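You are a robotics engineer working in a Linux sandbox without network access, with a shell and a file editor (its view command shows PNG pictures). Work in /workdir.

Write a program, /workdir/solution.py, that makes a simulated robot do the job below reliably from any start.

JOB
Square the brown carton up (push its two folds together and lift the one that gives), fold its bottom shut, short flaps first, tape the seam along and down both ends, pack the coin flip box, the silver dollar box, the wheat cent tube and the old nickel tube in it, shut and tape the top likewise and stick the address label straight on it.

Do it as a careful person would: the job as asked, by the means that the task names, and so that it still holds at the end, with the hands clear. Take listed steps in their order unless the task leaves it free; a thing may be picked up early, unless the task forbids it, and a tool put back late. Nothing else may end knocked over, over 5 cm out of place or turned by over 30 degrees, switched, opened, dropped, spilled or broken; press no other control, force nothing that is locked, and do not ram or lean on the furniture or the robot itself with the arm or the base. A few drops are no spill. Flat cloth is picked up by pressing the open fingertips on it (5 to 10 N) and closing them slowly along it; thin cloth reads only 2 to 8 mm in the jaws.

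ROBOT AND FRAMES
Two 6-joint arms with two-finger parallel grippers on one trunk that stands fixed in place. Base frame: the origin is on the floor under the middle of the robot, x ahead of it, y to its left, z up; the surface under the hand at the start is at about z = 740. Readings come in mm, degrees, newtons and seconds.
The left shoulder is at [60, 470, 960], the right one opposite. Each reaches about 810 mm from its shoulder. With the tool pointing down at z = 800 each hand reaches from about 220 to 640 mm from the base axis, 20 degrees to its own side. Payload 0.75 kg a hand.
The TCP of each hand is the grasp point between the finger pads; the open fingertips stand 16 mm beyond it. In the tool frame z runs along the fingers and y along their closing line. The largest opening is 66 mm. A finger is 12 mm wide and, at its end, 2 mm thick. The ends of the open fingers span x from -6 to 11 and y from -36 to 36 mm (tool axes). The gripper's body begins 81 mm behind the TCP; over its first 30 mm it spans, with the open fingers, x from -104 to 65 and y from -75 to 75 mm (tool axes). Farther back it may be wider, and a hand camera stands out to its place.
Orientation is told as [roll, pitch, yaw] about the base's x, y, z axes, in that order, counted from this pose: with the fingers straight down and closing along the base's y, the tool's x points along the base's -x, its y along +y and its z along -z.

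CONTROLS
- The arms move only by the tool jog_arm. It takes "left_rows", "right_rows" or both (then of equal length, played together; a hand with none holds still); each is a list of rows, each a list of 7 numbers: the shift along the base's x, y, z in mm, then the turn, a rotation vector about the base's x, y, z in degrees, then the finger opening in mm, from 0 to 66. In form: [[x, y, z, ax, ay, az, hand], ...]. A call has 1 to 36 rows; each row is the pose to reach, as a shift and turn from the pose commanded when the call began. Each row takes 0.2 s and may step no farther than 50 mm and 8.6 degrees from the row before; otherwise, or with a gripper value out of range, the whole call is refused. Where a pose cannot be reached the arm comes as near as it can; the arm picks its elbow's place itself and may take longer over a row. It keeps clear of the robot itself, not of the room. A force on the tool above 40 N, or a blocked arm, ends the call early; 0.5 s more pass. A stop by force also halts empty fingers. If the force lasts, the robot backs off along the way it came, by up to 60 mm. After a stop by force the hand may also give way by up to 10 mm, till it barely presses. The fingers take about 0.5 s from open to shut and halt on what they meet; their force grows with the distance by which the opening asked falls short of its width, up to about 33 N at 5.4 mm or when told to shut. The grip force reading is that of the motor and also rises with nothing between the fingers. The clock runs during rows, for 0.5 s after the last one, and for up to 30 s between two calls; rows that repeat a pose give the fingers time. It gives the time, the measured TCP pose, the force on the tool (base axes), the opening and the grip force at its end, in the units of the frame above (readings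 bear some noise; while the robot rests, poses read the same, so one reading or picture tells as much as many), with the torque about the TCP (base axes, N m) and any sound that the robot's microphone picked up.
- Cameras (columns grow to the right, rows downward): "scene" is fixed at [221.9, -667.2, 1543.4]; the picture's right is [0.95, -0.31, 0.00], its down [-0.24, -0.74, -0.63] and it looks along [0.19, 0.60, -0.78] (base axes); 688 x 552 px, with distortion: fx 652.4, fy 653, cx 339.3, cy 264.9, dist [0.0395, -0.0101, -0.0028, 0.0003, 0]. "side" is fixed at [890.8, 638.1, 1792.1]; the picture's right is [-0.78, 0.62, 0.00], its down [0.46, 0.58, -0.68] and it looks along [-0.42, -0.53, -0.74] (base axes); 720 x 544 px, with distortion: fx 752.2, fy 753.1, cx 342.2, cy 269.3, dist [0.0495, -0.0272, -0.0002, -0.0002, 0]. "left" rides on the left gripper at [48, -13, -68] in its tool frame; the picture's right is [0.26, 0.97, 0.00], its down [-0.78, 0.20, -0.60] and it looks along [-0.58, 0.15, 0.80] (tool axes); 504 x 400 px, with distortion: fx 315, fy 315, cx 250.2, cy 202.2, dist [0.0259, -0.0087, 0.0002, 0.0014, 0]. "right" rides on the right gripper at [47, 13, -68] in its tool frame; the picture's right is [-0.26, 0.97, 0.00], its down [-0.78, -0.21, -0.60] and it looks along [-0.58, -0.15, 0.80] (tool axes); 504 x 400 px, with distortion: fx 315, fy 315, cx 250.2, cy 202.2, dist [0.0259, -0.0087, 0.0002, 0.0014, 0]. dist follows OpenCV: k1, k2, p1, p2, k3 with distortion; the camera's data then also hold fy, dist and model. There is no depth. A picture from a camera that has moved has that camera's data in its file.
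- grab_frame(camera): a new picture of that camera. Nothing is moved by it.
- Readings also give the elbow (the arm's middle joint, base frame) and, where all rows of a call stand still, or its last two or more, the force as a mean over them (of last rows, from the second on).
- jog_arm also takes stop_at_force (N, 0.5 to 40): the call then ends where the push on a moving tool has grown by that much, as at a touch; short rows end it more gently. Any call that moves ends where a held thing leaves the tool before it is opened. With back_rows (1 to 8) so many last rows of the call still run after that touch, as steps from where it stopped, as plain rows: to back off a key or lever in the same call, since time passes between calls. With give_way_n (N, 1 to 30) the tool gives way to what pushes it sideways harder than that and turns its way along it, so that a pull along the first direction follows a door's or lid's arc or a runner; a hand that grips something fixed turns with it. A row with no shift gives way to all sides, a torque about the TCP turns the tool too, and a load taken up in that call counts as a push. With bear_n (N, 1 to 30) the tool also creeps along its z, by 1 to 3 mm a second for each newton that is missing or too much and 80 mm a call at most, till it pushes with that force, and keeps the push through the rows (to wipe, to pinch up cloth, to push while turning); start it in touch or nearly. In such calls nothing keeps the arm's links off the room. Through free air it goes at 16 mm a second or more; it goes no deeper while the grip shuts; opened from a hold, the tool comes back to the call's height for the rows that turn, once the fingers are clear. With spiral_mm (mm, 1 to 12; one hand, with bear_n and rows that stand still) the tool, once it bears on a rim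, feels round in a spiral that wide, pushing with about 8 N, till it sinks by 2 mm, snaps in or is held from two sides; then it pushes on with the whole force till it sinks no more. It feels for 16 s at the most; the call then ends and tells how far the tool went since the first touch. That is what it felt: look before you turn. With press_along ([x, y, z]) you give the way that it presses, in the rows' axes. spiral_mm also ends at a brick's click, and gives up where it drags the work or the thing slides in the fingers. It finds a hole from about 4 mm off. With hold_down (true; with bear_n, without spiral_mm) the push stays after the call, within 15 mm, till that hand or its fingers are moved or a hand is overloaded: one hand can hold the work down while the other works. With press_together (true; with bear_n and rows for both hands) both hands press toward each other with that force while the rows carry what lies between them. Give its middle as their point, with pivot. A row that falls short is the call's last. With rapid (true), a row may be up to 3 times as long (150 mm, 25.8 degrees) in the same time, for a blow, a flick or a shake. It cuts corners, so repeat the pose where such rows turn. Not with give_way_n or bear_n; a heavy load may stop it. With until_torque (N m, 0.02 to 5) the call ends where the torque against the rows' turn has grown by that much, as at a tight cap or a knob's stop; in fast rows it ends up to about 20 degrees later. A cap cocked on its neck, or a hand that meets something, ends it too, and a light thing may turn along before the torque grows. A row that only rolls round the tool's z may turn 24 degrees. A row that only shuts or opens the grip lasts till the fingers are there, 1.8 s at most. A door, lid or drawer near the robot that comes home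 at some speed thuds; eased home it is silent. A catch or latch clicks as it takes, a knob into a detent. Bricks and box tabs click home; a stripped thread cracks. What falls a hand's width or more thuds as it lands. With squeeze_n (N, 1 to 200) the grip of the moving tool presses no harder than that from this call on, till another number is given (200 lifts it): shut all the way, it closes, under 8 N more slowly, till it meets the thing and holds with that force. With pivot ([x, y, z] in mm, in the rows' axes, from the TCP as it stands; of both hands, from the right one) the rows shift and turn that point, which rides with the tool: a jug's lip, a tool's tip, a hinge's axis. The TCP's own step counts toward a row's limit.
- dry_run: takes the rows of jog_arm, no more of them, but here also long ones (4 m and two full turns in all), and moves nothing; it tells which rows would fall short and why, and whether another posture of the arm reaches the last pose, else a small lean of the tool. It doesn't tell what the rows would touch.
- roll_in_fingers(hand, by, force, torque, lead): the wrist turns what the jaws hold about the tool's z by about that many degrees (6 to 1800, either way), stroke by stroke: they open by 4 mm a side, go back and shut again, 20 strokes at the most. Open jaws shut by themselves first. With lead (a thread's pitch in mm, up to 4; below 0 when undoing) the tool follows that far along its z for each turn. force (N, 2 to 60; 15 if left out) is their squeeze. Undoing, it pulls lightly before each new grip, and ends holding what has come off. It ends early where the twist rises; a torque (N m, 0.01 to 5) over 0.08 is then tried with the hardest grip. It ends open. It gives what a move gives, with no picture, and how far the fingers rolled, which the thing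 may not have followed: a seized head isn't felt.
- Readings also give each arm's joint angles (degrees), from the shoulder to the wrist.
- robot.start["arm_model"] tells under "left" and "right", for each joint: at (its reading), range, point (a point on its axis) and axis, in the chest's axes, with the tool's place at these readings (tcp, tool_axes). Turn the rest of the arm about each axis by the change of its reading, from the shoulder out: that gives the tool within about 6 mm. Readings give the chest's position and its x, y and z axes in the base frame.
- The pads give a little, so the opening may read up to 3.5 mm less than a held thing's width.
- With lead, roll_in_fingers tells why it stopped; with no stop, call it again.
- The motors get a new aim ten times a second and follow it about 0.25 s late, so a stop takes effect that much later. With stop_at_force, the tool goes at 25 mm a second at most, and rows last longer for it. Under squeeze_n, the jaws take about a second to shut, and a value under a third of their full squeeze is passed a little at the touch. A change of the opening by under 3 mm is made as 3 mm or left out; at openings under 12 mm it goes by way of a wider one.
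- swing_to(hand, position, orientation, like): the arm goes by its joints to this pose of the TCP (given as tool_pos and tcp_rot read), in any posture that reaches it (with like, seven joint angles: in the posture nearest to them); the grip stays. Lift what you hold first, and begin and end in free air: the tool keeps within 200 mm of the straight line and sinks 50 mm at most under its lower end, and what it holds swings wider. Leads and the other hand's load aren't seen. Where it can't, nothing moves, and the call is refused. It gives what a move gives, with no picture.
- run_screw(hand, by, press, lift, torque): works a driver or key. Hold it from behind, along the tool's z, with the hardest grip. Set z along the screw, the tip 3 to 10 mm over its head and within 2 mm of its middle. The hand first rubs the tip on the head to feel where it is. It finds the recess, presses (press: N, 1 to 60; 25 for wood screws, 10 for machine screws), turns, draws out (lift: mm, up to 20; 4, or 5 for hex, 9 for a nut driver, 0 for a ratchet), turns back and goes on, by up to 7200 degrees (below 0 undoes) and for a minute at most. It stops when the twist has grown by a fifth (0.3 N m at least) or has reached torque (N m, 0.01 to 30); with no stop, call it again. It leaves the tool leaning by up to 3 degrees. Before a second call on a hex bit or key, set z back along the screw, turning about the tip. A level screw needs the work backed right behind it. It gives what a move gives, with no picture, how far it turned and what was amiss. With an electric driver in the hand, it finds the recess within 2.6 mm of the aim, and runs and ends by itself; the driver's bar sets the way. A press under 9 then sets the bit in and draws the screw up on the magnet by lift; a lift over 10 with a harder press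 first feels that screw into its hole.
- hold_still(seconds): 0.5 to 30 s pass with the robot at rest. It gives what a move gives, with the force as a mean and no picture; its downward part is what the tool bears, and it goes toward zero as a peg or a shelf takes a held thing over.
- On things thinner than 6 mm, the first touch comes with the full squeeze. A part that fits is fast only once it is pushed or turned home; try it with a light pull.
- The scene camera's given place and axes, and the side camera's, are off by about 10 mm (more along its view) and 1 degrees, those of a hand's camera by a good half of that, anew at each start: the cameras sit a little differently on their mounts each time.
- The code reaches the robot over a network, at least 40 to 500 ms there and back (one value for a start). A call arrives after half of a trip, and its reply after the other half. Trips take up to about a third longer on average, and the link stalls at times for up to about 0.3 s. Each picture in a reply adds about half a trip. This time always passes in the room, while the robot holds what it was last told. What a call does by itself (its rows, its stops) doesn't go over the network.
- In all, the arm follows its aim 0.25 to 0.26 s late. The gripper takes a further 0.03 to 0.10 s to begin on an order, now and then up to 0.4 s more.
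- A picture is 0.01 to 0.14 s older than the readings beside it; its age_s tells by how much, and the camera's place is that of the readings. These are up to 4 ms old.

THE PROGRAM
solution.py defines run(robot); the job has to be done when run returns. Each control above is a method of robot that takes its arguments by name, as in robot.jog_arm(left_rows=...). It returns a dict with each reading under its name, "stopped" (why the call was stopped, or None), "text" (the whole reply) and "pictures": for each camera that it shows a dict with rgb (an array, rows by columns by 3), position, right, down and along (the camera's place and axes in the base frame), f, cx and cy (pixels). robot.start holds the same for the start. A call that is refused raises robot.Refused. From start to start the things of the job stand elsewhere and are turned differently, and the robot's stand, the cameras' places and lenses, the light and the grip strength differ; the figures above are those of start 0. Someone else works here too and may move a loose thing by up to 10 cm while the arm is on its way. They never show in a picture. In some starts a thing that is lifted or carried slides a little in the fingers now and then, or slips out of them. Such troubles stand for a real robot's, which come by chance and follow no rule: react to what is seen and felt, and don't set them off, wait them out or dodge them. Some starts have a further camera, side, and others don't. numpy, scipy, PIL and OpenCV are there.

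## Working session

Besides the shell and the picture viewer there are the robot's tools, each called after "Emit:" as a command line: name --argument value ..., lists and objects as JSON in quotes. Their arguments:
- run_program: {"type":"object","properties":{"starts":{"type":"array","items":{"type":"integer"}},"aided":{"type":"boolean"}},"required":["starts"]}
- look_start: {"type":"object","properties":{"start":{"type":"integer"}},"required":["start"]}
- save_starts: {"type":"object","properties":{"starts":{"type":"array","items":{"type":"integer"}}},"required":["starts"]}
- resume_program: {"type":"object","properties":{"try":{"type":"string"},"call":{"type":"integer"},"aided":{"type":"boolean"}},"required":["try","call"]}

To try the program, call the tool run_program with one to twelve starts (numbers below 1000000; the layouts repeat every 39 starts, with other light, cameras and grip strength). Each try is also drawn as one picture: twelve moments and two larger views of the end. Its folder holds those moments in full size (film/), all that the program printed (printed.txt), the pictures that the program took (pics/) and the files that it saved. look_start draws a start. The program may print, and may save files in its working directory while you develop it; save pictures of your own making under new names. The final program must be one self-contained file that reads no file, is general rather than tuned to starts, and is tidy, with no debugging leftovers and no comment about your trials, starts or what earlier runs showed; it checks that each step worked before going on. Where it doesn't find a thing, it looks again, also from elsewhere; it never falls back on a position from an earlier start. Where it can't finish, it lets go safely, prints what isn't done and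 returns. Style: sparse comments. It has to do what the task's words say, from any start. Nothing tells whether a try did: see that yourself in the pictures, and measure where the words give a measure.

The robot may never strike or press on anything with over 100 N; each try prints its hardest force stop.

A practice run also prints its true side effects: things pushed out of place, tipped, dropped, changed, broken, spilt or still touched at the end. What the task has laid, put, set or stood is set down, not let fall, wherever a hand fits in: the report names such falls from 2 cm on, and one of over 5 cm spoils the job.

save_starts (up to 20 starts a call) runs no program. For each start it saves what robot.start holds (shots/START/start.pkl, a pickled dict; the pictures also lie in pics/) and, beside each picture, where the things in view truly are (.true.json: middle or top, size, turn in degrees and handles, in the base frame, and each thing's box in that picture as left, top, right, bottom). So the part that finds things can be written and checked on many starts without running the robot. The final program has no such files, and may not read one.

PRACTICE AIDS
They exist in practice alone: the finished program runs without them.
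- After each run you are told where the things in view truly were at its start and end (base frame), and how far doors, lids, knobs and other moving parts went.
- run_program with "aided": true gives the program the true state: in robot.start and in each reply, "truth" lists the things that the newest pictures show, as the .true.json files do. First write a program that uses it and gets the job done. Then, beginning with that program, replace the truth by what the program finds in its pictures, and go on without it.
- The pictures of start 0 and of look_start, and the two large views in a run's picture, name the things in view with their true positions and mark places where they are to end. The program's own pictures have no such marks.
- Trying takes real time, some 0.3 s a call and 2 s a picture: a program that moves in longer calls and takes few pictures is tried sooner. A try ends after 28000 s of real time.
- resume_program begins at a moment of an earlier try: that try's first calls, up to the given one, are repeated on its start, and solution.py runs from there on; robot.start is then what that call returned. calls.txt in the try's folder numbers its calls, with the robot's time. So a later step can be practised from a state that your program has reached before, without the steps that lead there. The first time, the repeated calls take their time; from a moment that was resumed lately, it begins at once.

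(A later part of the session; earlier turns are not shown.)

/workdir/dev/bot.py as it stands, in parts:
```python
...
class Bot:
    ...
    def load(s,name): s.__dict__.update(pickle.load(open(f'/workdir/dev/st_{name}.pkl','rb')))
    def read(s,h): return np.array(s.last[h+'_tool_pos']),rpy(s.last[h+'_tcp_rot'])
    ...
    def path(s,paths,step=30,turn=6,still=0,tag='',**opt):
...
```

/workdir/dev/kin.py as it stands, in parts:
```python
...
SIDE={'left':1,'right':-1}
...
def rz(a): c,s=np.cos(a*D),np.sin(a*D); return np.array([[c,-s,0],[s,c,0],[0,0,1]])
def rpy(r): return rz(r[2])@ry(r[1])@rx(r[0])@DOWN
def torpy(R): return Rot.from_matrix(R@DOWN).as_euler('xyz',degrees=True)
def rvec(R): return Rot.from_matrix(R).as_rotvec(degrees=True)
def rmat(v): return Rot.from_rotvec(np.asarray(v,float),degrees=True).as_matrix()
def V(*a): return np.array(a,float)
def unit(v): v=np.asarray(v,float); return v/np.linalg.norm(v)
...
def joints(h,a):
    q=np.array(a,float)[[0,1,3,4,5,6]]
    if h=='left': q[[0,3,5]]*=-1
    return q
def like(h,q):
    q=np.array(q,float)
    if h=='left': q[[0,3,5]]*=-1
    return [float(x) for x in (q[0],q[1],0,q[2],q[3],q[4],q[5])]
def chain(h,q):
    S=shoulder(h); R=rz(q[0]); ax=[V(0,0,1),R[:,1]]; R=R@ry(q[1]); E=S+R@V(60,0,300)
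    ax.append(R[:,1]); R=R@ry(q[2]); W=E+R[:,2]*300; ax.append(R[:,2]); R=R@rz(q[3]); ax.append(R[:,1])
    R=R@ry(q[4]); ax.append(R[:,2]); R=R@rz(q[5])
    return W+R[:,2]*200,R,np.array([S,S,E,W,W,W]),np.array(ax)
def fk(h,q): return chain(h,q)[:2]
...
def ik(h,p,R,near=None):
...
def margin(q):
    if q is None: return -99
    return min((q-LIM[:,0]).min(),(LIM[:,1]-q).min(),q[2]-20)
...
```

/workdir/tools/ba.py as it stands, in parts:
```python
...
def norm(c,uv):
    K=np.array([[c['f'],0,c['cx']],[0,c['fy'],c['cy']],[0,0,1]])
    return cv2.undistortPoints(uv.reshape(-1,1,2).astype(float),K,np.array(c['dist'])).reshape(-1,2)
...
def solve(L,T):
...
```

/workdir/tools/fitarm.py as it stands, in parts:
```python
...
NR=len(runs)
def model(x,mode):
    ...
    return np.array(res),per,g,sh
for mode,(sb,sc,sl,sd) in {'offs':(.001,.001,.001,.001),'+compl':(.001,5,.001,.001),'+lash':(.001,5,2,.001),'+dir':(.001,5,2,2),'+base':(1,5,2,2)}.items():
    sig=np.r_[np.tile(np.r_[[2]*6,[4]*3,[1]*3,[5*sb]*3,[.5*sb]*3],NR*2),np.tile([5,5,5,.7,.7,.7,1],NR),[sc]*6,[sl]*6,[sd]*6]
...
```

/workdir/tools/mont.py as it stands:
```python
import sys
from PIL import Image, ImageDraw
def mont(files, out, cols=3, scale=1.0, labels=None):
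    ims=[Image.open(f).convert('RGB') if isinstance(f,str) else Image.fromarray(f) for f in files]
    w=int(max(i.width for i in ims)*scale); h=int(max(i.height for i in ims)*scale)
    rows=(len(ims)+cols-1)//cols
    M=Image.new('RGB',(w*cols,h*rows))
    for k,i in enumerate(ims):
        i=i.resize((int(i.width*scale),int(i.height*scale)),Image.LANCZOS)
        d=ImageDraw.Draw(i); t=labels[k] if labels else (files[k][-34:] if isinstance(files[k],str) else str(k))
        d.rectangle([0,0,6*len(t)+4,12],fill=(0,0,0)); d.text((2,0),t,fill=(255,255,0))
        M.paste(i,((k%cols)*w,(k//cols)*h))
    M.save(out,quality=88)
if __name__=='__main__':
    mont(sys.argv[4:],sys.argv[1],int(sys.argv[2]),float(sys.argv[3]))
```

```bash
cd /workdir; python3 - <<'EOF'
s=open('tools/fitarm.py').read()
i=s.index("for mode,(sb")
s=s[:i]+'''
n=NR*43+18; r0=model(np.zeros(n),0)[0]; J=np.stack([(model(np.eye(n)[i]*.1,0)[0]-r0)/.1 for i in range(n)],-1)
for mode,(sb,sc,sl,sd) in {'offs':(.001,.001,.001,.001),'+compl':(.001,5,.001,.001),'+lash':(.001,.001,2,.001),'both':(.001,5,2,.001),'+dir':(.001,5,2,2),'+base':(1,5,2,2)}.items():
    sig=np.r_[np.tile(np.r_[[2]*6,[4]*3,[1]*3,[5*sb]*3,[.5*sb]*3],NR*2),np.tile([5,5,5,.7,.7,.7,1],NR),[sc]*6,[sl]*6,[sd]*6]
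    x=np.zeros(n); sg=V(.7,.7,.7,.15,.15,.15); w=np.ones(len(r0))
    for it in range(12):
        res,per,g,sh=model(x,0)
        if it>1: w=1/(1+((res/sg)**2).mean(1)/2)
        A=(J/sg[None,:,None]*np.sqrt(w)[:,None,None]).reshape(-1,n); b=(res/sg*np.sqrt(w)[:,None]).ravel()
        x=x-np.linalg.solve(A.T@A+np.diag(1/sig**2),A.T@b+x/sig**2)
    print(mode,'med',np.median(abs(res),0),'p90',np.percentile(abs(res),90,axis=0),'\\n',sh.reshape(3,6)) 
    if mode in('both',): print(per.reshape(-1,18)[:,:12])
'''
open('tools/fitarm.py','w').write(s)
EOF
time OMP_NUM_THREADS=1 python3 tools/fitarm.py runs/005_start{0,18,1}
```

```text
offs med [0.34 0.32 0.33 0.07 0.07 0.04] p90 [0.88 0.89 0.9  0.21 0.19 0.12] 
 [[ 0.  0.  0. -0. -0.  0.]
 [ 0. -0.  0. -0. -0. -0.]
 [ 0.  0. -0.  0.  0. -0.]]
+compl med [0.35 0.33 0.3  0.07 0.07 0.03] p90 [0.95 0.8  0.91 0.2  0.15 0.12] 
 [[ 0.    0.    0.06 -0.36 -0.17  0.15]
 [ 0.   -0.   -0.   -0.    0.   -0.  ]
 [ 0.    0.   -0.   -0.   -0.   -0.  ]]
+lash med [0.35 0.33 0.3  0.07 0.06 0.04] p90 [0.97 0.9  0.91 0.21 0.16 0.12] 
 [[ 0.    0.    0.   -0.   -0.    0.  ]
 [ 0.   -0.04  0.02 -0.13 -0.02 -0.02]
 [ 0.    0.   -0.   -0.    0.   -0.  ]]
both med [0.36 0.31 0.28 0.07 0.06 0.04] p90 [0.99 0.82 0.9  0.2  0.15 0.11] 
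 [[ 0.    0.    0.07 -0.22 -0.3   1.69]
 [ 0.   -0.1  -0.21 -0.07  0.03 -0.13]
 [ 0.    0.   -0.   -0.   -0.   -0.  ]]
[[  0.13  -0.04  -0.11  -0.96  -0.54   2.08   4.81  -5.94   0.56  -0.06   0.29   0.79]
 [ -1.22   0.25  -0.06   2.27   0.86  -0.79   0.49  -2.79   1.48   0.68   0.1   -0.11]
 [  0.45  -0.14   0.39  -0.52  -0.25  -2.01  -0.15   4.05  -6.2    0.27   0.99  -0.74]
 [ -0.29  -0.04   0.11   1.63  -1.12   0.69  -4.15  -1.99   8.97   0.92  -0.14   0.23]
 [ -1.19  -0.22  -0.23   2.93  -0.33  -1.68  -1.85   2.41   1.9   -0.33   0.19  -0.52]
 [ -1.69   0.09  -0.32   3.77   1.66  -0.55   3.34   1.64 -10.86   0.14   0.11  -0.21]]
+dir med [0.34 0.32 0.31 0.07 0.06 0.03] p90 [0.96 0.82 0.92 0.2  0.16 0.11] 
 [[ 0.    0.    0.07 -0.25 -0.32  1.41]
 [ 0.    0.06 -0.25 -0.08  0.03 -0.11]
 [ 0.    0.2  -0.02 -0.02 -0.01 -0.01]]
+base med [0.28 0.24 0.25 0.04 0.05 0.02] p90 [0.65 0.61 0.83 0.11 0.12 0.08] 
 [[ 0.    0.    0.02 -0.15 -0.16  0.19]
 [ 0.    0.29 -0.06 -0.02  0.02 -0.05]
 [ 0.    0.2  -0.01 -0.01 -0.   -0.01]]
real	0m6.278s
user	0m6.074s
sys	0m0.092s
```

```bash
cd /workdir; cat >> dev/kin.py <<'EOF'
def grav(h,q):
    p,R,P,A=chain(h,q); S,E,W=P[0],P[2],P[3]
    ms=[(.8,S+.68*(E-S),1),(.8,E+.35*(W-E),2),(.12,E+.85*(W-E),3),(.3,W+R[:,2]*40,4),(.75,W+R[:,2]*100-R[:,0]*12,5)]
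    return np.array([sum(m*9.81e-3*np.cross(c-P[j],V(0,0,-1))@A[j] for m,c,k in ms if k>=j) for j in range(6)])
EOF
python3 - <<'EOF'
import sys,pickle; sys.path[:0]=['/workdir/dev']
from kin import *
np.set_printoptions(precision=2,suppress=True,linewidth=170)
for s in (0,18,1):
  L=[e for e in pickle.load(open(f'runs/005_start{s}/log.pkl','rb')) if e['kind']=='pic']
  for h in SIDE:
    E=[e for e in L if e['cam']==h]
    q=np.array([ik(h,np.array(e['last'][h+'_tool_pos']),rpy(e['last'][h+'_tcp_rot']),joints(h,e['last'][h+'_joint angles'])) for e in E])
    qc=np.array([ik(h,*e['cmd'][h],x) for e,x in zip(E,q)])
    tau=np.array([grav(h,x) for x in q])[1:]; dq=np.diff(qc,axis=0); lag=(q-qc)[1:]
    o=[]
    for j in range(6):
        ok=abs(dq[:,j])>3
        A=np.c_[tau[:,j],-np.sign(dq[:,j]),-np.sign(dq[:,j])*abs(tau[:,j])*(j in(1,2))][ok]; x=np.linalg.lstsq(A,lag[ok,j],rcond=None)[0]
        o.append(f'{x} {np.std(lag[ok,j]-A@x):.2f}')
    print(s,h,' | '.join(o))
print(np.c_[tau[:,1],dq[:,1],lag[:,1],tau[:,2],dq[:,2],lag[:,2]])
EOF
```

```text
0 left [0.   0.09 0.  ] 0.09 | [0.13 0.23 0.06] 0.10 | [0.09 0.11 0.06] 0.18 | [0.48 0.17 0.  ] 0.13 | [0.35 0.22 0.  ] 0.15 | [1.57 0.15 0.  ] 0.16
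0 right [0.   0.09 0.  ] 0.08 | [0.13 0.38 0.05] 0.10 | [ 0.09  1.   -0.17] 0.14 | [0.74 0.13 0.  ] 0.11 | [0.42 0.15 0.  ] 0.14 | [2.73 0.17 0.  ] 0.17
18 left [0.   0.03 0.  ] 0.07 | [0.14 0.16 0.08] 0.07 | [ 0.09 -0.36  0.18] 0.13 | [0.56 0.12 0.  ] 0.18 | [0.21 0.11 0.  ] 0.12 | [0.89 0.22 0.  ] 0.16
18 right [0.   0.08 0.  ] 0.08 | [0.12 0.14 0.07] 0.11 | [ 0.12  1.78 -0.36] 0.18 | [0.73 0.08 0.  ] 0.10 | [0.55 0.12 0.  ] 0.15 | [1.96 0.19 0.  ] 0.15
1 left [0.   0.09 0.  ] 0.08 | [0.13 0.1  0.07] 0.05 | [ 0.1   0.4  -0.03] 0.10 | [0.56 0.1  0.  ] 0.13 | [0.5  0.18 0.  ] 0.16 | [0.47 0.19 0.  ] 0.16
1 right [0.   0.04 0.  ] 0.10 | [0.13 0.12 0.08] 0.07 | [0.11 0.31 0.02] 0.10 | [0.74 0.15 0.  ] 0.14 | [0.36 0.15 0.  ] 0.09 | [3.05 0.24 0.  ] 0.15
[[  2.82 -32.99   0.61   4.05  41.48   0.02]
 [ 10.47  65.63   0.47   4.21 -75.58   0.86]
 [  5.48 -42.51   1.3    3.6   65.11   0.04]
 [  9.82  36.89   0.42   4.01 -71.07   0.87]
 [  5.89 -37.78   1.4    4.11  46.31   0.07]
 [  8.76  26.85   0.37   3.97 -23.87   0.72]
 [  6.05 -22.56   1.37   3.73  28.51   0.12]
 [  9.1   27.37   0.17   3.85 -43.12   0.99]
 [  9.13  -1.69   1.     3.97 -16.3    0.7 ]
 [  8.17  -9.25   1.67   3.89  38.48   0.1 ]
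 [  9.45  12.67   0.43   4.01 -16.97   0.65]
 [  9.26   0.38   0.51   3.79  -0.58   0.59]
 [  6.08 -29.39   1.39   3.75  40.23  -0.05]
 [  7.8    9.14   0.31   4.49 -32.43   0.84]
 [  6.69  -6.88   1.48   4.07  28.31   0.11]
 [  6.03  -6.23   1.43   4.2  -11.54   0.75]
 [  5.78   4.     0.26   3.58  24.09  -0.09]
 [  9.8   30.16   0.37   4.27 -71.07   0.96]
 [  8.24 -13.71   1.76   3.93  35.55   0.14]
 [  8.19   3.78   0.34   3.63   1.43   0.1 ]
 [  6.28 -21.95   1.5    4.15  34.86  -0.1 ]]
```

```bash
cd /workdir; cat > dev/bot.py <<'EOF'
import pickle,os,sys
from kin import *
np.set_printoptions(precision=1,suppress=True,linewidth=160)
SOFT=V(.13,.13,.1,.65,.42,1.8); STICK=V(.07,.14,.1,.12,.14,.18)
CAL={0:([.13,-.04,-.11,-.96,-.54,2.08],[-1.22,.25,-.06,2.27,.86,-.79]),18:([.45,-.14,.39,-.52,-.25,-2.01],[-.29,-.04,.11,1.63,-1.12,.69]),1:([-1.19,-.22,-.23,2.93,-.33,-1.68],[-1.69,.09,-.32,3.77,1.66,-.55])}
OUT=open('out.txt','a',buffering=1)
def say(*a): print(*a,file=OUT)
class Bot:
    def __init__(s,robot,cal=None):
        s.r=robot; s.last=robot.start; s.n=0; s.log=[]; s.verbose=True; s.truth={}
        s.off=dict(zip(SIDE,map(np.array,CAL[cal]))) if cal is not None else {h:np.zeros(6) for h in SIDE}
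        s.qc={h:s.qread(h) for h in SIDE}; s.qd={h:s.qc[h]+s.off[h] for h in SIDE}; s.dir={h:np.zeros(6) for h in SIDE}; s.w={h:66. for h in SIDE}
        for t in robot.start.get('truth',[]): s.truth[t['name']]=t
    def save(s,name):
        pickle.dump({k:v for k,v in s.__dict__.items() if k not in('r','log')},open(f'/workdir/dev/st_{name}.pkl','wb')); print('SAVED',name,'call',s.n)
    def load(s,name): s.__dict__.update(pickle.load(open(f'/workdir/dev/st_{name}.pkl','rb')))
    def qread(s,h):
        q=joints(h,s.last[h+'_joint angles']); f=ik(h,np.array(s.last[h+'_tool_pos']),rpy(s.last[h+'_tcp_rot']),q)
        return f if f is not None and abs(f-q).max()<.4 else q
    def q(s,h): return s.qread(h)+s.off[h]
    def pose(s,h): return fk(h,s.q(h))
    def goal(s,h): return fk(h,s.qd[h])
    def call(s,name,**k):
        s.n+=1; r=getattr(s.r,name)(**k)
        if 'left_tool_pos' in r: s.last=r
        return r
    def show(s,hs,tag=''):
        r=s.last
        for h in hs:
            p,R=s.pose(h); g,G=s.goal(h)
            say(f"#{s.n} t{r['t']} {tag} {h[0]} p{p} e{p-g} re{rvec(R@G.T)} F{np.array(r.get(h+'_mean force',r[h+'_contact_force']))} w{r[h+'_width']} g{r[h+'_finger_force']}",('STOP '+str(r['stopped'])) if r['stopped'] else '',*[l for l in r['text'].split('\n') if not l.startswith(('left_','right_','t:','chest','left joints','right joints','stopped'))])
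    def aimq(s,h,q,dirn):
        tau=grav(h,q); return q-s.off[h]-SOFT*tau+dirn*(STICK+.07*abs(tau)*V(0,1,1,0,0,0))
    def path(s,paths,step=25,turn=6,still=0,tag='',**opt):
        m=max(len(v) for v in paths.values()); rows={h:[] for h in paths}
        cur={h:(*s.goal(h),s.w[h]) for h in paths}
        for i in range(m):
            nx={}
            for h,v in paths.items():
                t=v[min(i,len(v)-1)]; nx[h]=(np.array(t[0],float),t[1],t[2] if len(t)>2 else cur[h][2])
            n=max(max(1,int(np.ceil(np.linalg.norm(nx[h][0]-cur[h][0])/step-1e-6)),int(np.ceil(np.linalg.norm(rvec(nx[h][1]@cur[h][1].T))/turn-1e-6))) for h in paths)
            for h in paths:
                a,b=cur[h],nx[h]; rv=rvec(b[1]@a[1].T)
                rows[h]+=[(a[0]+(b[0]-a[0])*k/n,rmat(rv*k/n)@a[1],b[2]) for k in range(1,n+1)]
            cur=nx
        plan={}
        for h in rows:
            rows[h]+=[rows[h][-1]]*still
            q=s.qd[h]; d=s.dir[h]; plan[h]=[]
            for p,R,w in rows[h]:
                q2=ik(h,p,R,q)
                if margin(q2)<0: raise RuntimeError(f'unreachable {h} {p} {torpy(R)} {q2}')
                d=np.clip(d+(q2-q)/.15,-1,1); q=q2; plan[h].append((q,d,s.aimq(h,q,d),w))
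        N=len(plan[h])
        for i in range(0,N,36):
            k={}
            for h in plan:
                p0,R0=fk(h,s.qc[h]); k[h+'_rows']=[]
                for q,d,qc,w in plan[h][i:i+36]:
                    p,R=fk(h,qc); k[h+'_rows'].append([float(x) for x in(*(p-p0),*rvec(R@R0.T),w)])
            r=s.call('jog_arm',**k,**opt)
            for h in plan: s.qd[h],s.dir[h],s.qc[h],s.w[h]=plan[h][min(i+35,N-1)]
            if s.verbose: s.show(plan,tag)
            if r['stopped']:
                for h in plan: s.qd[h]=s.q(h); s.dir[h]=np.zeros(6); s.qc[h]=s.aimq(h,s.qd[h],0)
                break
        return r
    def go(s,h,p=None,R=None,w=None,**k):
        g,G=s.goal(h)
        return s.path({h:[(g if p is None else p,G if R is None else R,s.w[h] if w is None else w)]},**k)
    def rel(s,h,d,**k): return s.go(h,s.goal(h)[0]+V(*d),**k)
    def grip(s,h,w,**k): return s.go(h,w=w,still=2,**k)
    def swing(s,h,p,R):
        q=ik(h,np.array(p,float),R)
        if margin(q)<0: raise RuntimeError(f'unreachable {h} {p} {q}')
        d=np.sign(q-s.qd[h]); qc=s.aimq(h,q,d); p,R=fk(h,qc)
        s.call('swing_to',hand=h,position=[float(x) for x in p],orientation=[float(x) for x in torpy(R)],like=like(h,qc))
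        s.qd[h],s.dir[h],s.qc[h]=q,d,qc
        if s.verbose: s.show([h],'swing')
    def pic(s,c):
        r=s.call('grab_frame',camera=c); p=r['pictures'][c]
        for t in r.get('truth',[]): s.truth[t['name']]=t
        s.seen=[t['name'] for t in r.get('truth',[])]
        s.log.append(dict(kind='pic',n=s.n,cam=c,pic=p,q={h:s.q(h) for h in SIDE},last={k:v for k,v in s.last.items() if k not in('pictures','truth')},truth=r.get('truth')))
        return p
    def look(s,*cams):
        seen=set()
        for c in cams or('side',): s.pic(c); seen|=set(s.seen)
        o=[]
        for n in sorted(seen):
            t=s.truth[n]
            if 'now' in t: o.append(''.join(x[0] for x in n[13:].split()[:2])+f"={t['now']:.0f}")
            elif n in('brown carton','red tape gun'): o.append(f"{n}{[int(x) for x in t['centre']]} y{t['yaw']:.0f} t{t['tilt']}")
        say(f'#{s.n} LOOK',', '.join(o))
    def dump(s): pickle.dump(s.log,open('log.pkl','wb'))
def frame(z,y):
    z=unit(z); y=unit(y-z*(z@y)); return np.stack([np.cross(y,z),y,z],1)
Z=V(0,0,1)
EOF
cat > tools/show.py <<'EOF'
import sys,glob,os; sys.path.insert(0,'/workdir/tools')
from mont import mont
run=sorted(glob.glob('/workdir/runs/*'),key=os.path.getmtime)[-1] if len(sys.argv)<5 else glob.glob('/workdir/runs/'+sys.argv[4]+'*')[0]
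f=[x for x in sorted(glob.glob(run+'/pics/*.png')) if not os.path.basename(x).startswith('000')]
sel=sys.argv[3] if len(sys.argv)>3 else ':'
if ':' in sel: f=eval('f['+sel+']')
else: f=[f[int(i)] for i in sel.split(',')]
if f: mont(f,'/workdir/v/a.jpg',int(sys.argv[1]),float(sys.argv[2]),[os.path.basename(x) for x in f])
print(run)
if len(sys.argv)<5 and os.path.exists(run+'/out.txt'): print(open(run+'/out.txt').read())
EOF
cat > solution.py <<'EOF'
import sys; sys.path.insert(0,'/workdir/dev')
from bot import *
def run(robot):
    b=Bot(robot,18)
    c=V(473,-27,740); a=V(np.cos(-82*D),np.sin(-82*D),0); t=np.cross(Z,a)
    L=c-110*a; H=c+110*a
    RL=frame(a*np.sin(40*D)-Z*np.cos(40*D),t)
    RR=frame(-a*np.sin(45*D)-Z*np.cos(45*D),Z)
    for R in(RR,RR@rz(180)): say(ik('right',H+150*a,R))
    RR=max((RR,RR@rz(180)),key=lambda R:margin(ik('right',H+150*a,R)))
    up=unit(-a+Z); w=20
    def rt(tip): return tip+up*(w/2+1)-RR[:,2]*16
    def lt(tip): return tip-RL[:,2]*16
    b.swing('left',lt(L-25*a+90*Z),RL); b.swing('right',rt(H+175*a+90*Z),RR)
    b.path({'left':[(lt(L-25*a+20*Z),RL,50)],'right':[(rt(H+175*a+20*Z),RR,w)]})
    for z in(10,6,3,0,-3):
        b.path({'left':[(lt(L-25*a+z*Z),RL)],'right':[(rt(H+175*a+z*Z),RR)]},still=2,tag=f'z{z}')
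    b.look('scene','left','right')
    b.path({'left':[(lt(L-5*a+2*Z),RL)],'right':[(rt(H+146*a+1*Z),RR)]},step=6,still=2)
    b.look('scene','left','right'); b.save('a')
    th0=0
    for th in(10,25,45,70,90):
        P=[(rt(H+(146-th_/90*10)*(a*np.cos(th_*D)+Z*np.sin(th_*D))+(2*a+3*Z)*th_/90),RR) for th_ in np.linspace(th0,th,6)[1:]]
        b.path({'right':P},still=2,tag=f'th{th}'); th0=th; b.look('scene')
    b.save('b')
    b.rel('right',40*(a+Z)); b.look('scene'); b.call('hold_still',seconds=3); b.look('side')
    b.dump()
EOF
```

```text
(no output)
```

Emit:
run_program --starts '[18]' --aided true

```text
start 18: the program ran to its end; ended at 41 s after 29 calls; force stops 7, the hardest at 46 N; side effects: none; picture: runs/006_start18/film.png
truly, at the start (base frame, mm): brown carton middle [473.0, -27.0, 742.0], turned -82.0 degrees; coin flip box middle [462.0, 298.0, 768.0], turned 2.0 degrees; brown carton inside top [431.0, -33.0, 818.0], turned -82.0 degrees; silver dollar box middle [465.0, 206.0, 761.0], turned 2.0 degrees; wheat cent tube middle [319.0, 250.0, 762.0], turned 2.0 degrees; old nickel tube middle [379.0, 252.0, 762.0], turned 2.0 degrees; address label middle [595.0, 234.0, 815.0], turned -95.0 degrees; brown carton front bottom flap middle [387.0, -40.0, 742.0], turned to 0.0 degrees (shut 90.0, open 0.0); brown carton left bottom flap middle [386.0, -4.0, 748.0], turned to 0.0 degrees (shut 90.0, open 0.0); brown carton back bottom flap middle [409.0, -188.0, 751.0], turned to 0.0 degrees (shut 90.0, open 0.0); goods board middle [401.0, 252.0, 744.0], turned 2.0 degrees; brown carton left wall middle [467.0, 7.0, 748.0], turned to 2.0 degrees (shut 90.0, open 0.0); brown carton back wall middle [494.0, -176.0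, 751.0], turned to 178.0 degrees (shut 90.0, open 0.0); brown carton left top flap middle [549.0, 19.0, 748.0], turned to 0.0 degrees (shut 90.0, open 0.0); brown carton front top flap middle [558.0, -15.0, 742.0], turned to 0.0 degrees (shut 90.0, open 0.0); brown carton back top flap middle [579.0, -163.0, 751.0], turned to 0.0 degrees (shut 90.0, open 0.0)
truly, at the end (base frame, mm): brown carton middle [473.0, -27.0, 742.0], turned -82.0 degrees; coin flip box middle [462.0, 298.0, 768.0], turned 2.0 degrees; brown carton inside top [431.0, -33.0, 818.0], turned -82.0 degrees; silver dollar box middle [465.0, 206.0, 761.0], turned 2.0 degrees; wheat cent tube middle [319.0, 250.0, 762.0], turned 2.0 degrees; old nickel tube middle [379.0, 252.0, 762.0], turned 2.0 degrees; address label middle [595.0, 234.0, 815.0], turned -95.0 degrees; brown carton left wall middle [467.0, 7.0, 748.0], turned to 2.0 degrees (shut 90.0, open 0.0); brown carton left top flap middle [549.0, 19.0, 748.0], turned to 0.0 degrees (shut 90.0, open 0.0); brown carton left bottom flap middle [386.0, -4.0, 748.0], turned to 0.0 degrees (shut 90.0, open 0.0); goods board middle [401.0, 252.0, 744.0], turned 2.0 degrees; brown carton front top flap middle [558.0, -15.0, 742.0], turned to 0.0 degrees (shut 90.0, open 0.0); brown carton front bottom flap middle [387.0, -40.0, 742.0], turned to 0.0 degrees (shut 90.0, open 0.0); brown carton back wall middle [494.0, -176.0, 751.0], turned to 178.0 degrees (shut 90.0, open 0.0); label feeder middle [621.0, 231.0, 777.0], turned -95.0 degrees; brown carton back bottom flap middle [409.0, -188.0, 751.0], turned to 0.0 degrees (shut 90.0, open 0.0)
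truly, parts that move: brown carton front bottom flap turns from 90 (shut) to 0 (open) degrees: 0 at the start, 0 to 0 on the way, 0 at the end; brown carton left bottom flap turns from 90 (shut) to 0 (open) degrees: 0 at the start, 0 to 0 on the way, 0 at the end; brown carton back bottom flap turns from 90 (shut) to 0 (open) degrees: 0 at the start, 0 to 0 on the way, 0 at the end; brown carton left wall turns from 90 (shut) to 0 (open) degrees: 2 at the start, 2 to 2 on the way, 2 at the end; brown carton back wall turns from 90 (shut) to 0 (open) degrees: 178 at the start, 178 to 178 on the way, 178 at the end; brown carton left top flap turns from 90 (shut) to 0 (open) degrees: 0 at the start, 0 to 0 on the way, 0 at the end; brown carton front top flap turns from 90 (shut) to 0 (open) degrees: 0 at the start, 0 to 0 on the way, 0 at the end; brown carton back top flap turns from 90 (shut) to 0 (open) degrees: 0 at the start, 0 to 0 on the way, 0 at the end
SAVED a call 15
SAVED b call 25
```

```bash
cd /workdir; python3 tools/show.py 4 0.65
```

```text
/workdir/runs/006_start18
[  5.5  50.6  87.3  54.9  59.7 -39.1]
[  5.5  50.6  87.3  54.9  59.7 140.9]
#1 t2.5 swing l p[452.3 117.8 842.3] e[-0.5  0.9  0.1] re[0.1 0.3 0. ] F[-3.3  1.9  1. ] w66.0 g0.1 
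#2 t4.7 swing r p[ 513.6 -314.5  850.4] e[ 0.4 -1.8  1.3] re[ 0.1 -0.1 -0.2] F[ 0.9 -0.3  1.3] w66.0 g0.1 
#3 t6.2  l p[452.  116.9 774.1] e[-0.8  0.   1.8] re[ 0.1  0.1 -0. ] F[-2.6  2.3  1.8] w49.9 g0.0 
#3 t6.2  r p[ 518.9 -308.6  804.5] e[ 5.8  4.2 25.4] re[ 1.5 -0.8 -1.3] F[-12.1  -3.3  30.2] w18.4 g0.0 
#4 t7.7 z10 l p[451.6 116.9 764.4] e[-1.2 -0.   2.1] re[ 0.2 -0.2  0.1] F[-3.3  2.   2.2] w49.9 g0.0 STOP stopped in row 3 (right hand): the force on the tool passed its limit at 40 N (the readings are from after the stop); the commanded pose is now the measured one stops so far: 1, the hardest at 40 N
#4 t7.7 z10 r p[ 527.2 -306.6  805.5] e[14.1  6.1 36.4] re[ 2.2 -2.1 -1.9] F[-12.3  -2.7  36.3] w19.3 g0.0 STOP stopped in row 3 (right hand): the force on the tool passed its limit at 40 N (the readings are from after the stop); the commanded pose is now the measured one stops so far: 1, the hardest at 40 N
#5 t9.2 z6 l p[451.  116.6 758.3] e[-1.8 -0.3  0. ] re[-0.  -0.1 -0.4] F[-5.7  3.6  5.1] w49.8 g0.0 STOP stopped in row 4 (right hand): the force on the tool passed its limit at 41 N (the readings are from after the stop); the commanded pose is now the measured one stops so far: 2, the hardest at 41 N
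#5 t9.2 z6 r p[ 529.  -306.2  805.5] e[15.9  6.6 40.4] re[ 2.2 -2.4 -1.9] F[-12.8  -2.6  39.6] w19.3 g0.2 STOP stopped in row 4 (right hand): the force on the tool passed its limit at 41 N (the readings are from after the stop); the commanded pose is now the measured one stops so far: 2, the hardest at 41 N
#6 t10.7 z3 l p[452.6 116.2 758.4] e[-0.2 -0.7  3.1] re[-0.1 -0.  -0.1] F[-7.5  5.3 10.4] w49.6 g0.0 STOP stopped in row 4 (right hand): the force on the tool passed its limit at 41 N (the readings are from after the stop); the commanded pose is now the measured one stops so far: 3, the hardest at 41 N
#6 t10.7 z3 r p[ 531.7 -305.5  805.4] e[18.6  7.2 43.3] re[ 2.4 -3.2 -1.8] F[-6.9 -2.4 40.5] w19.3 g0.0 STOP stopped in row 4 (right hand): the force on the tool passed its limit at 41 N (the readings are from after the stop); the commanded pose is now the measured one stops so far: 3, the hardest at 41 N
#7 t12.4 z0 l p[454.  116.2 758.3] e[ 1.2 -0.7  6. ] re[-0.3 -0.1 -0.2] F[-9.6  8.1 14.4] w49.6 g0.0 STOP stopped in row 5 (right hand): the force on the tool passed its limit at 46 N (the readings are from after the stop); the commanded pose is now the measured one stops so far: 4, the hardest at 46 N
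#7 t12.4 z0 r p[ 533.6 -305.3  805.7] e[20.4  7.4 46.7] re[ 2.6 -4.1 -1.6] F[-1.4 -0.5 40.2] w19.3 g0.0 STOP stopped in row 5 (right hand): the force on the tool passed its limit at 46 N (the readings are from after the stop); the commanded pose is now the measured one stops so far: 4, the hardest at 46 N
#8 t14.1 z-3 l p[456.1 116.3 758.3] e[ 3.3 -0.5  9. ] re[-0.8 -0.2  0.6] F[-1.7  4.1 13.2] w49.6 g0.1 STOP stopped in row 5 (right hand): the force on the tool passed its limit at 44 N (the readings are from after the stop); the commanded pose is now the measured one stops so far: 5, the hardest at 46 N
#8 t14.1 z-3 r p[ 535.7 -305.   805.8] e[22.6  7.7 49.7] re[ 2.6 -4.5 -1.5] F[-4.7 -0.1 41.4] w19.3 g0.1 STOP stopped in row 5 (right hand): the force on the tool passed its limit at 44 N (the readings are from after the stop); the commanded pose is now the measured one stops so far: 5, the hardest at 46 N
#11 LOOK brown carton[473, -27, 742] y-82 t0, bt=0, bw=178, fb=0, ft=0, lb=0, lt=0, lw=2, rt=-0, rw=2, red tape gun[499, -392, 772] y26 t7
#12 t18.3  l p[463.7 110.  758.2] e[ 8.1 13.   3.9] re[-0.5 -0.1  1.3] F[-1.1  1.   4.7] w49.6 g0.1 STOP stopped in row 9 (right hand): the force on the tool passed its limit at 46 N (the readings are from after the stop); the commanded pose is now the measured one stops so far: 6, the hardest at 46 N
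#12 t18.3  r p[ 539.8 -302.7  805.5] e[ 30.7 -18.7  45.4] re[ 2.3 -4.8 -3.2] F[ 2.6 -0.6  2.2] w19.3 g0.0 STOP stopped in row 9 (right hand): the force on the tool passed its limit at 46 N (the readings are from after the stop); the commanded pose is now the measured one stops so far: 6, the hardest at 46 N
#15 LOOK brown carton[473, -27, 742] y-82 t0, bw=178, ft=0, lb=0, lt=0, lw=2, rt=-0, rw=2, red tape gun[500, -389, 772] y24 t7
#16 t21.7 th10 r p[ 539.8 -301.4  805.4] e[ 31.1 -20.4  20.8] re[ 2.  -5.5 -2.8] F[-2.   0.5  1.3] w19.6 g0.1 STOP stopped in row 5 (right hand): the force on the tool passed its limit at 44 N (the readings are from after the stop); the commanded pose is now the measured one stops so far: 7, the hardest at 46 N
#17 LOOK brown carton[473, -27, 742] y-82 t0, bt=0, bw=178, lb=0, lt=0, lw=2, rt=-0, rw=2, red tape gun[500, -388, 772] y24 t7
#18 t24.8 th25 r p[ 507.3 -269.7  818.8] e[ 0.4 -1.2 -1.7] re[-0.1  0.3 -0.1] F[ 6.   1.3 -3.3] w19.8 g0.1  stops so far: 7, the hardest at 46 N
#19 LOOK brown carton[473, -27, 742] y-82 t0, bb=0, bt=0, bw=178, lb=0, lt=0, lw=2, rt=-0, rw=2, red tape gun[483, -375, 769] y31 t0
#20 t27.6 th45 r p[ 501.2 -240.   856.1] e[-1.6 -0.9 -4.2] re[-0.   0.5 -0. ] F[ 0.2  0.2 -3. ] w19.8 g0.1  stops so far: 7, the hardest at 46 N
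#21 LOOK brown carton[473, -27, 742] y-82 t0, bb=0, bt=0, bw=178, lb=0, lt=0, lw=2, rt=-0, rw=2, red tape gun[483, -375, 769] y31 t0
#22 t30.5 th70 r p[ 495.1 -188.2  887.8] e[-0.5 -0.4 -3.5] re[0.  0.5 0.1] F[ 1.2 -0.1 -2.7] w19.8 g0.0  stops so far: 7, the hardest at 46 N
#23 LOOK brown carton[473, -27, 742] y-82 t0, bb=0, bt=0, bw=178, ft=0, lb=0, lt=0, lw=2, rw=2
#24 t33.4 th90 r p[ 489.1 -142.3  896.2] e[-0.  -0.9 -1.9] re[ 0.   0.4 -0.4] F[-4.8 -2.6  1. ] w19.8 g0.0  stops so far: 7, the hardest at 46 N
#25 LOOK brown carton[473, -27, 742] y-82 t0, bb=0, bw=178, fb=0, ft=0, lb=0, lt=0, lw=2, rw=2
#26 t35.4  r p[ 494.6 -182.6  934.8] e[-0.  -1.6 -3.3] re[-0.   0.8 -0.5] F[ 1.5  1.1 -2.8] w19.8 g0.0  stops so far: 7, the hardest at 46 N
#27 LOOK brown carton[473, -27, 742] y-82 t0, bw=178, fb=0, ft=0, lb=0, lt=0, lw=2, rw=2
#29 LOOK brown carton[473, -27, 742] y-82 t0, bw=178, fb=0, ft=0, lb=0, lt=0, lw=2, rw=2
```

View /workdir/v/a.jpg

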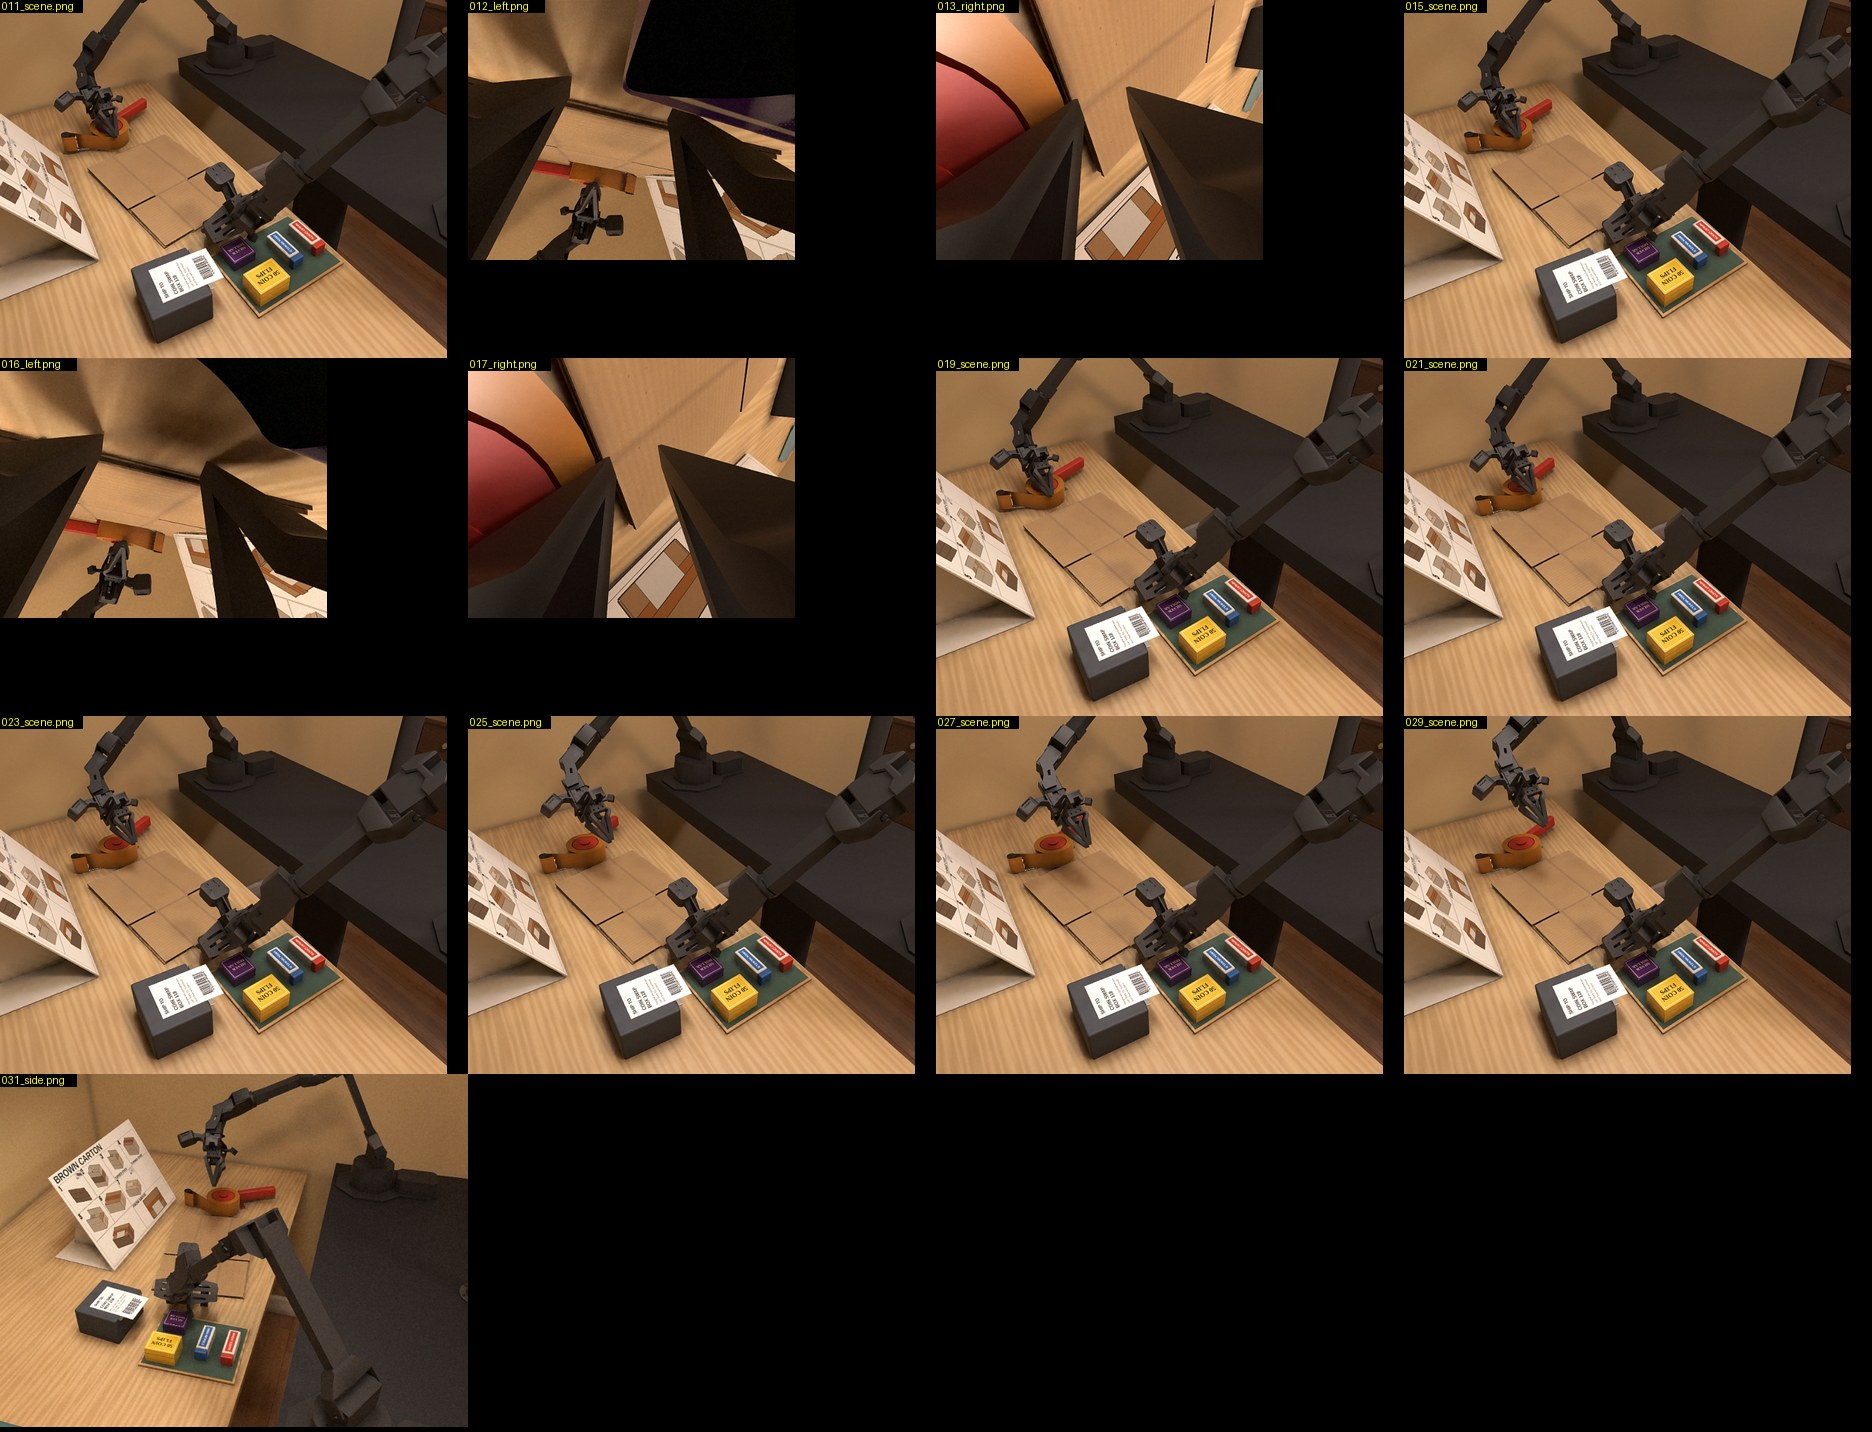

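```bash
cd /workdir; python3 - <<'EOF'
s=open('dev/bot.py').read()
s=s.replace("s.dir[h]=np.zeros(6); s.qc[h]=s.aimq(h,s.qd[h],0)\n                break","s.dir[h]=np.zeros(6); s.qc[h]=s.qread(h)\n                if not opt: raise RuntimeError(r['stopped'])\n                break")
s=s.replace("'left joints','right joints','stopped'))]","'left joints','right joints','stopped','stops so far'))]")
open('dev/bot.py','w').write(s)
EOF
cat > solution.py <<'EOF'
import sys; sys.path.insert(0,'/workdir/dev')
from bot import *
def run(robot):
    b=Bot(robot,0)
    c=V(442,-169,740); a=V(np.cos(-93.6*D),np.sin(-93.6*D),0); t=np.cross(Z,a)
    L=c-110*a; H=c+110*a
    RL=frame(unit(V(.4,-.9,0))*np.sin(35*D)-Z*np.cos(35*D),t)
    def RR(tl): return frame(-a*np.sin(tl*D)-Z*np.cos(tl*D),Z)
    say(ik('right',H+150*a,RR(25)))
    w=40
    def rt(tip,tl=25): R=RR(tl); return (tip+R[:,1]*(w/2)-R[:,2]*16,R,w)
    def lt(tip): return (tip-RL[:,2]*16,RL,40)
    b.swing('left',*lt(L-20*a+90*Z)[:2]); b.swing('right',*rt(H+162*a+90*Z)[:2])
    b.path({'left':[lt(L-20*a+20*Z)],'right':[rt(H+162*a+20*Z)]})
    for z in(8,4,0,-3):
        b.path({'left':[lt(L-20*a+z*Z)],'right':[rt(H+162*a+z*Z)]},still=2,tag=f'z{z}')
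    b.path({'left':[lt(L-3*a+2*Z)],'right':[rt(H+146*a+1*Z)]},step=6,still=2)
    b.look('side','left','right'); b.save('a')
    th0=0
    for th in(10,25,45,70,90):
        P=[rt(H+(146-th_/90*8)*(a*np.cos(th_*D)+Z*np.sin(th_*D))+(0*a-6*Z)*th_/90,25+20*th_/90) for th_ in np.linspace(th0,th,6)[1:]]
        b.path({'right':P},still=2,tag=f'th{th}'); th0=th; b.look('side')
    b.save('b')
    b.rel('right',40*(a+Z)); b.look('side'); b.call('hold_still',seconds=3); b.look('side')
    b.dump()
EOF
```

```text
(no output)
```

Emit:
run_program --starts '[0]' --aided true

```text
start 0: the program crashed; ended at 12 s after 8 calls; force stops 1, the hardest at 40 N; side effects: none; picture: runs/007_start0/film.png
truly, at the start (base frame, mm): brown carton middle [442.0, -169.0, 742.0], turned -94.0 degrees; coin flip box middle [390.0, 138.0, 768.0], turned -101.0 degrees; brown carton inside top [400.0, -166.0, 818.0], turned -94.0 degrees; silver dollar box middle [300.0, 156.0, 761.0], turned -101.0 degrees; wheat cent tube middle [376.0, 288.0, 762.0], turned -101.0 degrees; old nickel tube middle [364.0, 229.0, 762.0], turned -101.0 degrees; address label middle [564.0, 96.0, 815.0], turned -111.0 degrees; goods board middle [360.0, 207.0, 744.0], turned -101.0 degrees; brown carton left bottom flap middle [362.0, -129.0, 748.0], turned to 0.0 degrees (shut 90.0, open 0.0); brown carton front bottom flap middle [356.0, -164.0, 742.0], turned to 0.0 degrees (shut 90.0, open 0.0); brown carton left wall middle [444.0, -134.0, 748.0], turned to 2.0 degrees (shut 90.0, open 0.0); brown carton back bottom flap middle [347.0, -313.0, 751.0], turned to 0.0 degrees (shut 90.0, open 0.0); brown carton back wall middle [433.0, -319.0, 751.0], turned to 178.0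 degrees (shut 90.0, open 0.0); label feeder middle [588.0, 87.0, 777.0], turned -111.0 degrees; brown carton left top flap middle [526.0, -139.0, 748.0], turned to 0.0 degrees (shut 90.0, open 0.0); brown carton right bottom flap middle [348.0, -349.0, 744.0], turned to -0.0 degrees (shut 90.0, open 0.0)
truly, at the end (base frame, mm): brown carton middle [442.0, -169.0, 742.0], turned -94.0 degrees; coin flip box middle [390.0, 138.0, 768.0], turned -101.0 degrees; brown carton inside top [400.0, -166.0, 818.0], turned -94.0 degrees; silver dollar box middle [300.0, 156.0, 761.0], turned -101.0 degrees; wheat cent tube middle [376.0, 288.0, 762.0], turned -101.0 degrees; old nickel tube middle [364.0, 229.0, 762.0], turned -101.0 degrees; address label middle [564.0, 96.0, 815.0], turned -111.0 degrees; brown carton right wall middle [431.0, -354.0, 744.0], turned to 2.0 degrees (shut 90.0, open 0.0); brown carton left wall middle [444.0, -134.0, 748.0], turned to 2.0 degrees (shut 90.0, open 0.0); brown carton back wall middle [433.0, -319.0, 751.0], turned to 178.0 degrees (shut 90.0, open 0.0); brown carton right top flap middle [513.0, -359.0, 744.0], turned to -0.0 degrees (shut 90.0, open 0.0); brown carton right bottom flap middle [348.0, -349.0, 744.0], turned to -0.0 degrees (shut 90.0, open 0.0); brown carton left top flap middle [526.0, -139.0, 748.0], turned to 0.0 degrees (shut 90.0, open 0.0); brown carton left bottom flap middle [362.0, -129.0, 748.0], turned to 0.0 degrees (shut 90.0, open 0.0); brown carton back top flap middle [519.0, -324.0, 751.0], turned to 0.0 degrees (shut 90.0, open 0.0); brown carton back bottom flap middle [347.0, -313.0, 751.0], turned to 0.0 degrees (shut 90.0, open 0.0)
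truly, parts that move: brown carton left bottom flap turns from 90 (shut) to 0 (open) degrees: 0 at the start, 0 to 0 on the way, 0 at the end; brown carton front bottom flap turns from 90 (shut) to 0 (open) degrees: 0 at the start, 0 to 0 on the way, 0 at the end; brown carton left wall turns from 90 (shut) to 0 (open) degrees: 2 at the start, 2 to 2 on the way, 2 at the end; brown carton back bottom flap turns from 90 (shut) to 0 (open) degrees: 0 at the start, 0 to 0 on the way, 0 at the end; brown carton back wall turns from 90 (shut) to 0 (open) degrees: 178 at the start, 178 to 178 on the way, 178 at the end; brown carton left top flap turns from 90 (shut) to 0 (open) degrees: 0 at the start, 0 to 0 on the way, 0 at the end; brown carton right bottom flap turns from 90 (shut) to 0 (open) degrees: -0 at the start, -0 to -0 on the way, -0 at the end; brown carton front top flap turns from 90 (shut) to 0 (open) degrees: 0 at the start, 0 to 0 on the way, 0 at the end
Traceback (most recent call last):
  File "solution.py", line 17, in run
    b.path({'left':[lt(L-3*a+2*Z)],'right':[rt(H+146*a+1*Z)]},step=6,still=2)
    ~~~~~~^^^^^^^^^^^^^^^^^^^^^^^^^^^^^^^^^^^^^^^^^^^^^^^^^^^^^^^^^^^^^^^^^^^
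  File "/workdir/dev/bot.py", line 66, in path
    if not opt: raise RuntimeError(r['stopped'])
                ^^^^^^^^^^^^^^^^^^^^^^^^^^^^^^^^
RuntimeError: stopped in row 3 (left hand): the force on the tool passed its limit at 40 N (the readings are from after the stop); the commanded pose is now the measured one
```

```bash
cd /workdir; python3 tools/show.py 4 0.6
```

```text
/workdir/runs/007_start0
[ -6.8  32.6 117.2  41.6  39.5 -37.9]
#1 t2.1 swing l p[445.9 -31.1 843.9] e[-0.5 -0.2  0.8] re[-0.1  0.1 -0.2] F[-5.   4.9  1.6] w66.0 g0.1 
#2 t4.1 swing r p[ 426.  -429.   853.1] e[0.4 0.1 0.2] re[-0.1  0.1 -0.1] F[ 1.5 -0.3  2. ] w66.0 g0.1 
#3 t5.3  l p[445.7 -29.2 773.1] e[-0.7  1.6 -0.1] re[ 0.4  0.1 -0.2] F[-3.6  4.   2.7] w40.1 g0.0 
#3 t5.3  r p[ 425.6 -429.4  783. ] e[ 0.  -0.2  0. ] re[-0.  -0.2 -0.2] F[ 1.1 -1.   1.4] w40.1 g0.1 
#4 t6.5 z8 l p[447.8 -30.2 764. ] e[1.4 0.7 2.9] re[ 0.  -0.3 -0. ] F[-5.4  6.5  5.2] w40.1 g0.3 
#4 t6.5 z8 r p[ 424.1 -429.7  769.9] e[-1.6 -0.6 -1. ] re[-0.   0.2 -0.3] F[-1.2  0.2  1.2] w40.1 g0.1 
#5 t7.8 z4 l p[449.2 -31.6 764.2] e[ 2.8 -0.7  7.1] re[-0.2 -0.3  0. ] F[-7.3 10.5 10.8] w40.5 g1.0 
#5 t7.8 z4 r p[ 424.9 -429.2  766.3] e[-0.7 -0.1 -0.7] re[ 0.1 -0.1 -0.2] F[-1.   0.4  2. ] w40.1 g0.1 
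#6 t9.0 z0 l p[449.9 -32.  764.3] e[ 3.5 -1.2 11.2] re[-0.4 -0.5 -0.1] F[-8.7 12.  15. ] w40.5 g1.6 
#6 t9.0 z0 r p[ 423.9 -429.1  762.2] e[-1.7  0.  -0.8] re[ 0.1  0.2 -0.1] F[-2.1  0.1  2.5] w40.1 g0.1 
#7 t10.2 z-3 l p[450.2 -32.2 764.2] e[ 3.8 -1.3 14.1] re[-0.6 -0.6 -0. ] F[-11.3  15.5  19.2] w40.5 g1.6 
#7 t10.2 z-3 r p[ 423.7 -429.5  761.5] e[-1.9 -0.4  1.5] re[ 0.2  0.2 -0.2] F[-5.6 -0.7  9.5] w39.4 g0.2 
#8 t11.4  l p[453.5 -35.  764.4] e[ 8.1 12.8  9.3] re[-0.7 -0.6  0.5] F[-0.1  0.2  1.3] w40.1 g0.3 STOP stopped in row 3 (left hand): the force on the tool passed its limit at 40 N (the readings are from after the stop); the commanded pose is now the measured one
#8 t11.4  r p[ 425.9 -428.7  762. ] e[ -0.7 -15.5  -2. ] re[ 0.1  0.  -1. ] F[ 0.9 -0.3 -1. ] w40.1 g0.0 STOP stopped in row 3 (left hand): the force on the tool passed its limit at 40 N (the readings are from after the stop); the commanded pose is now the measured one
```

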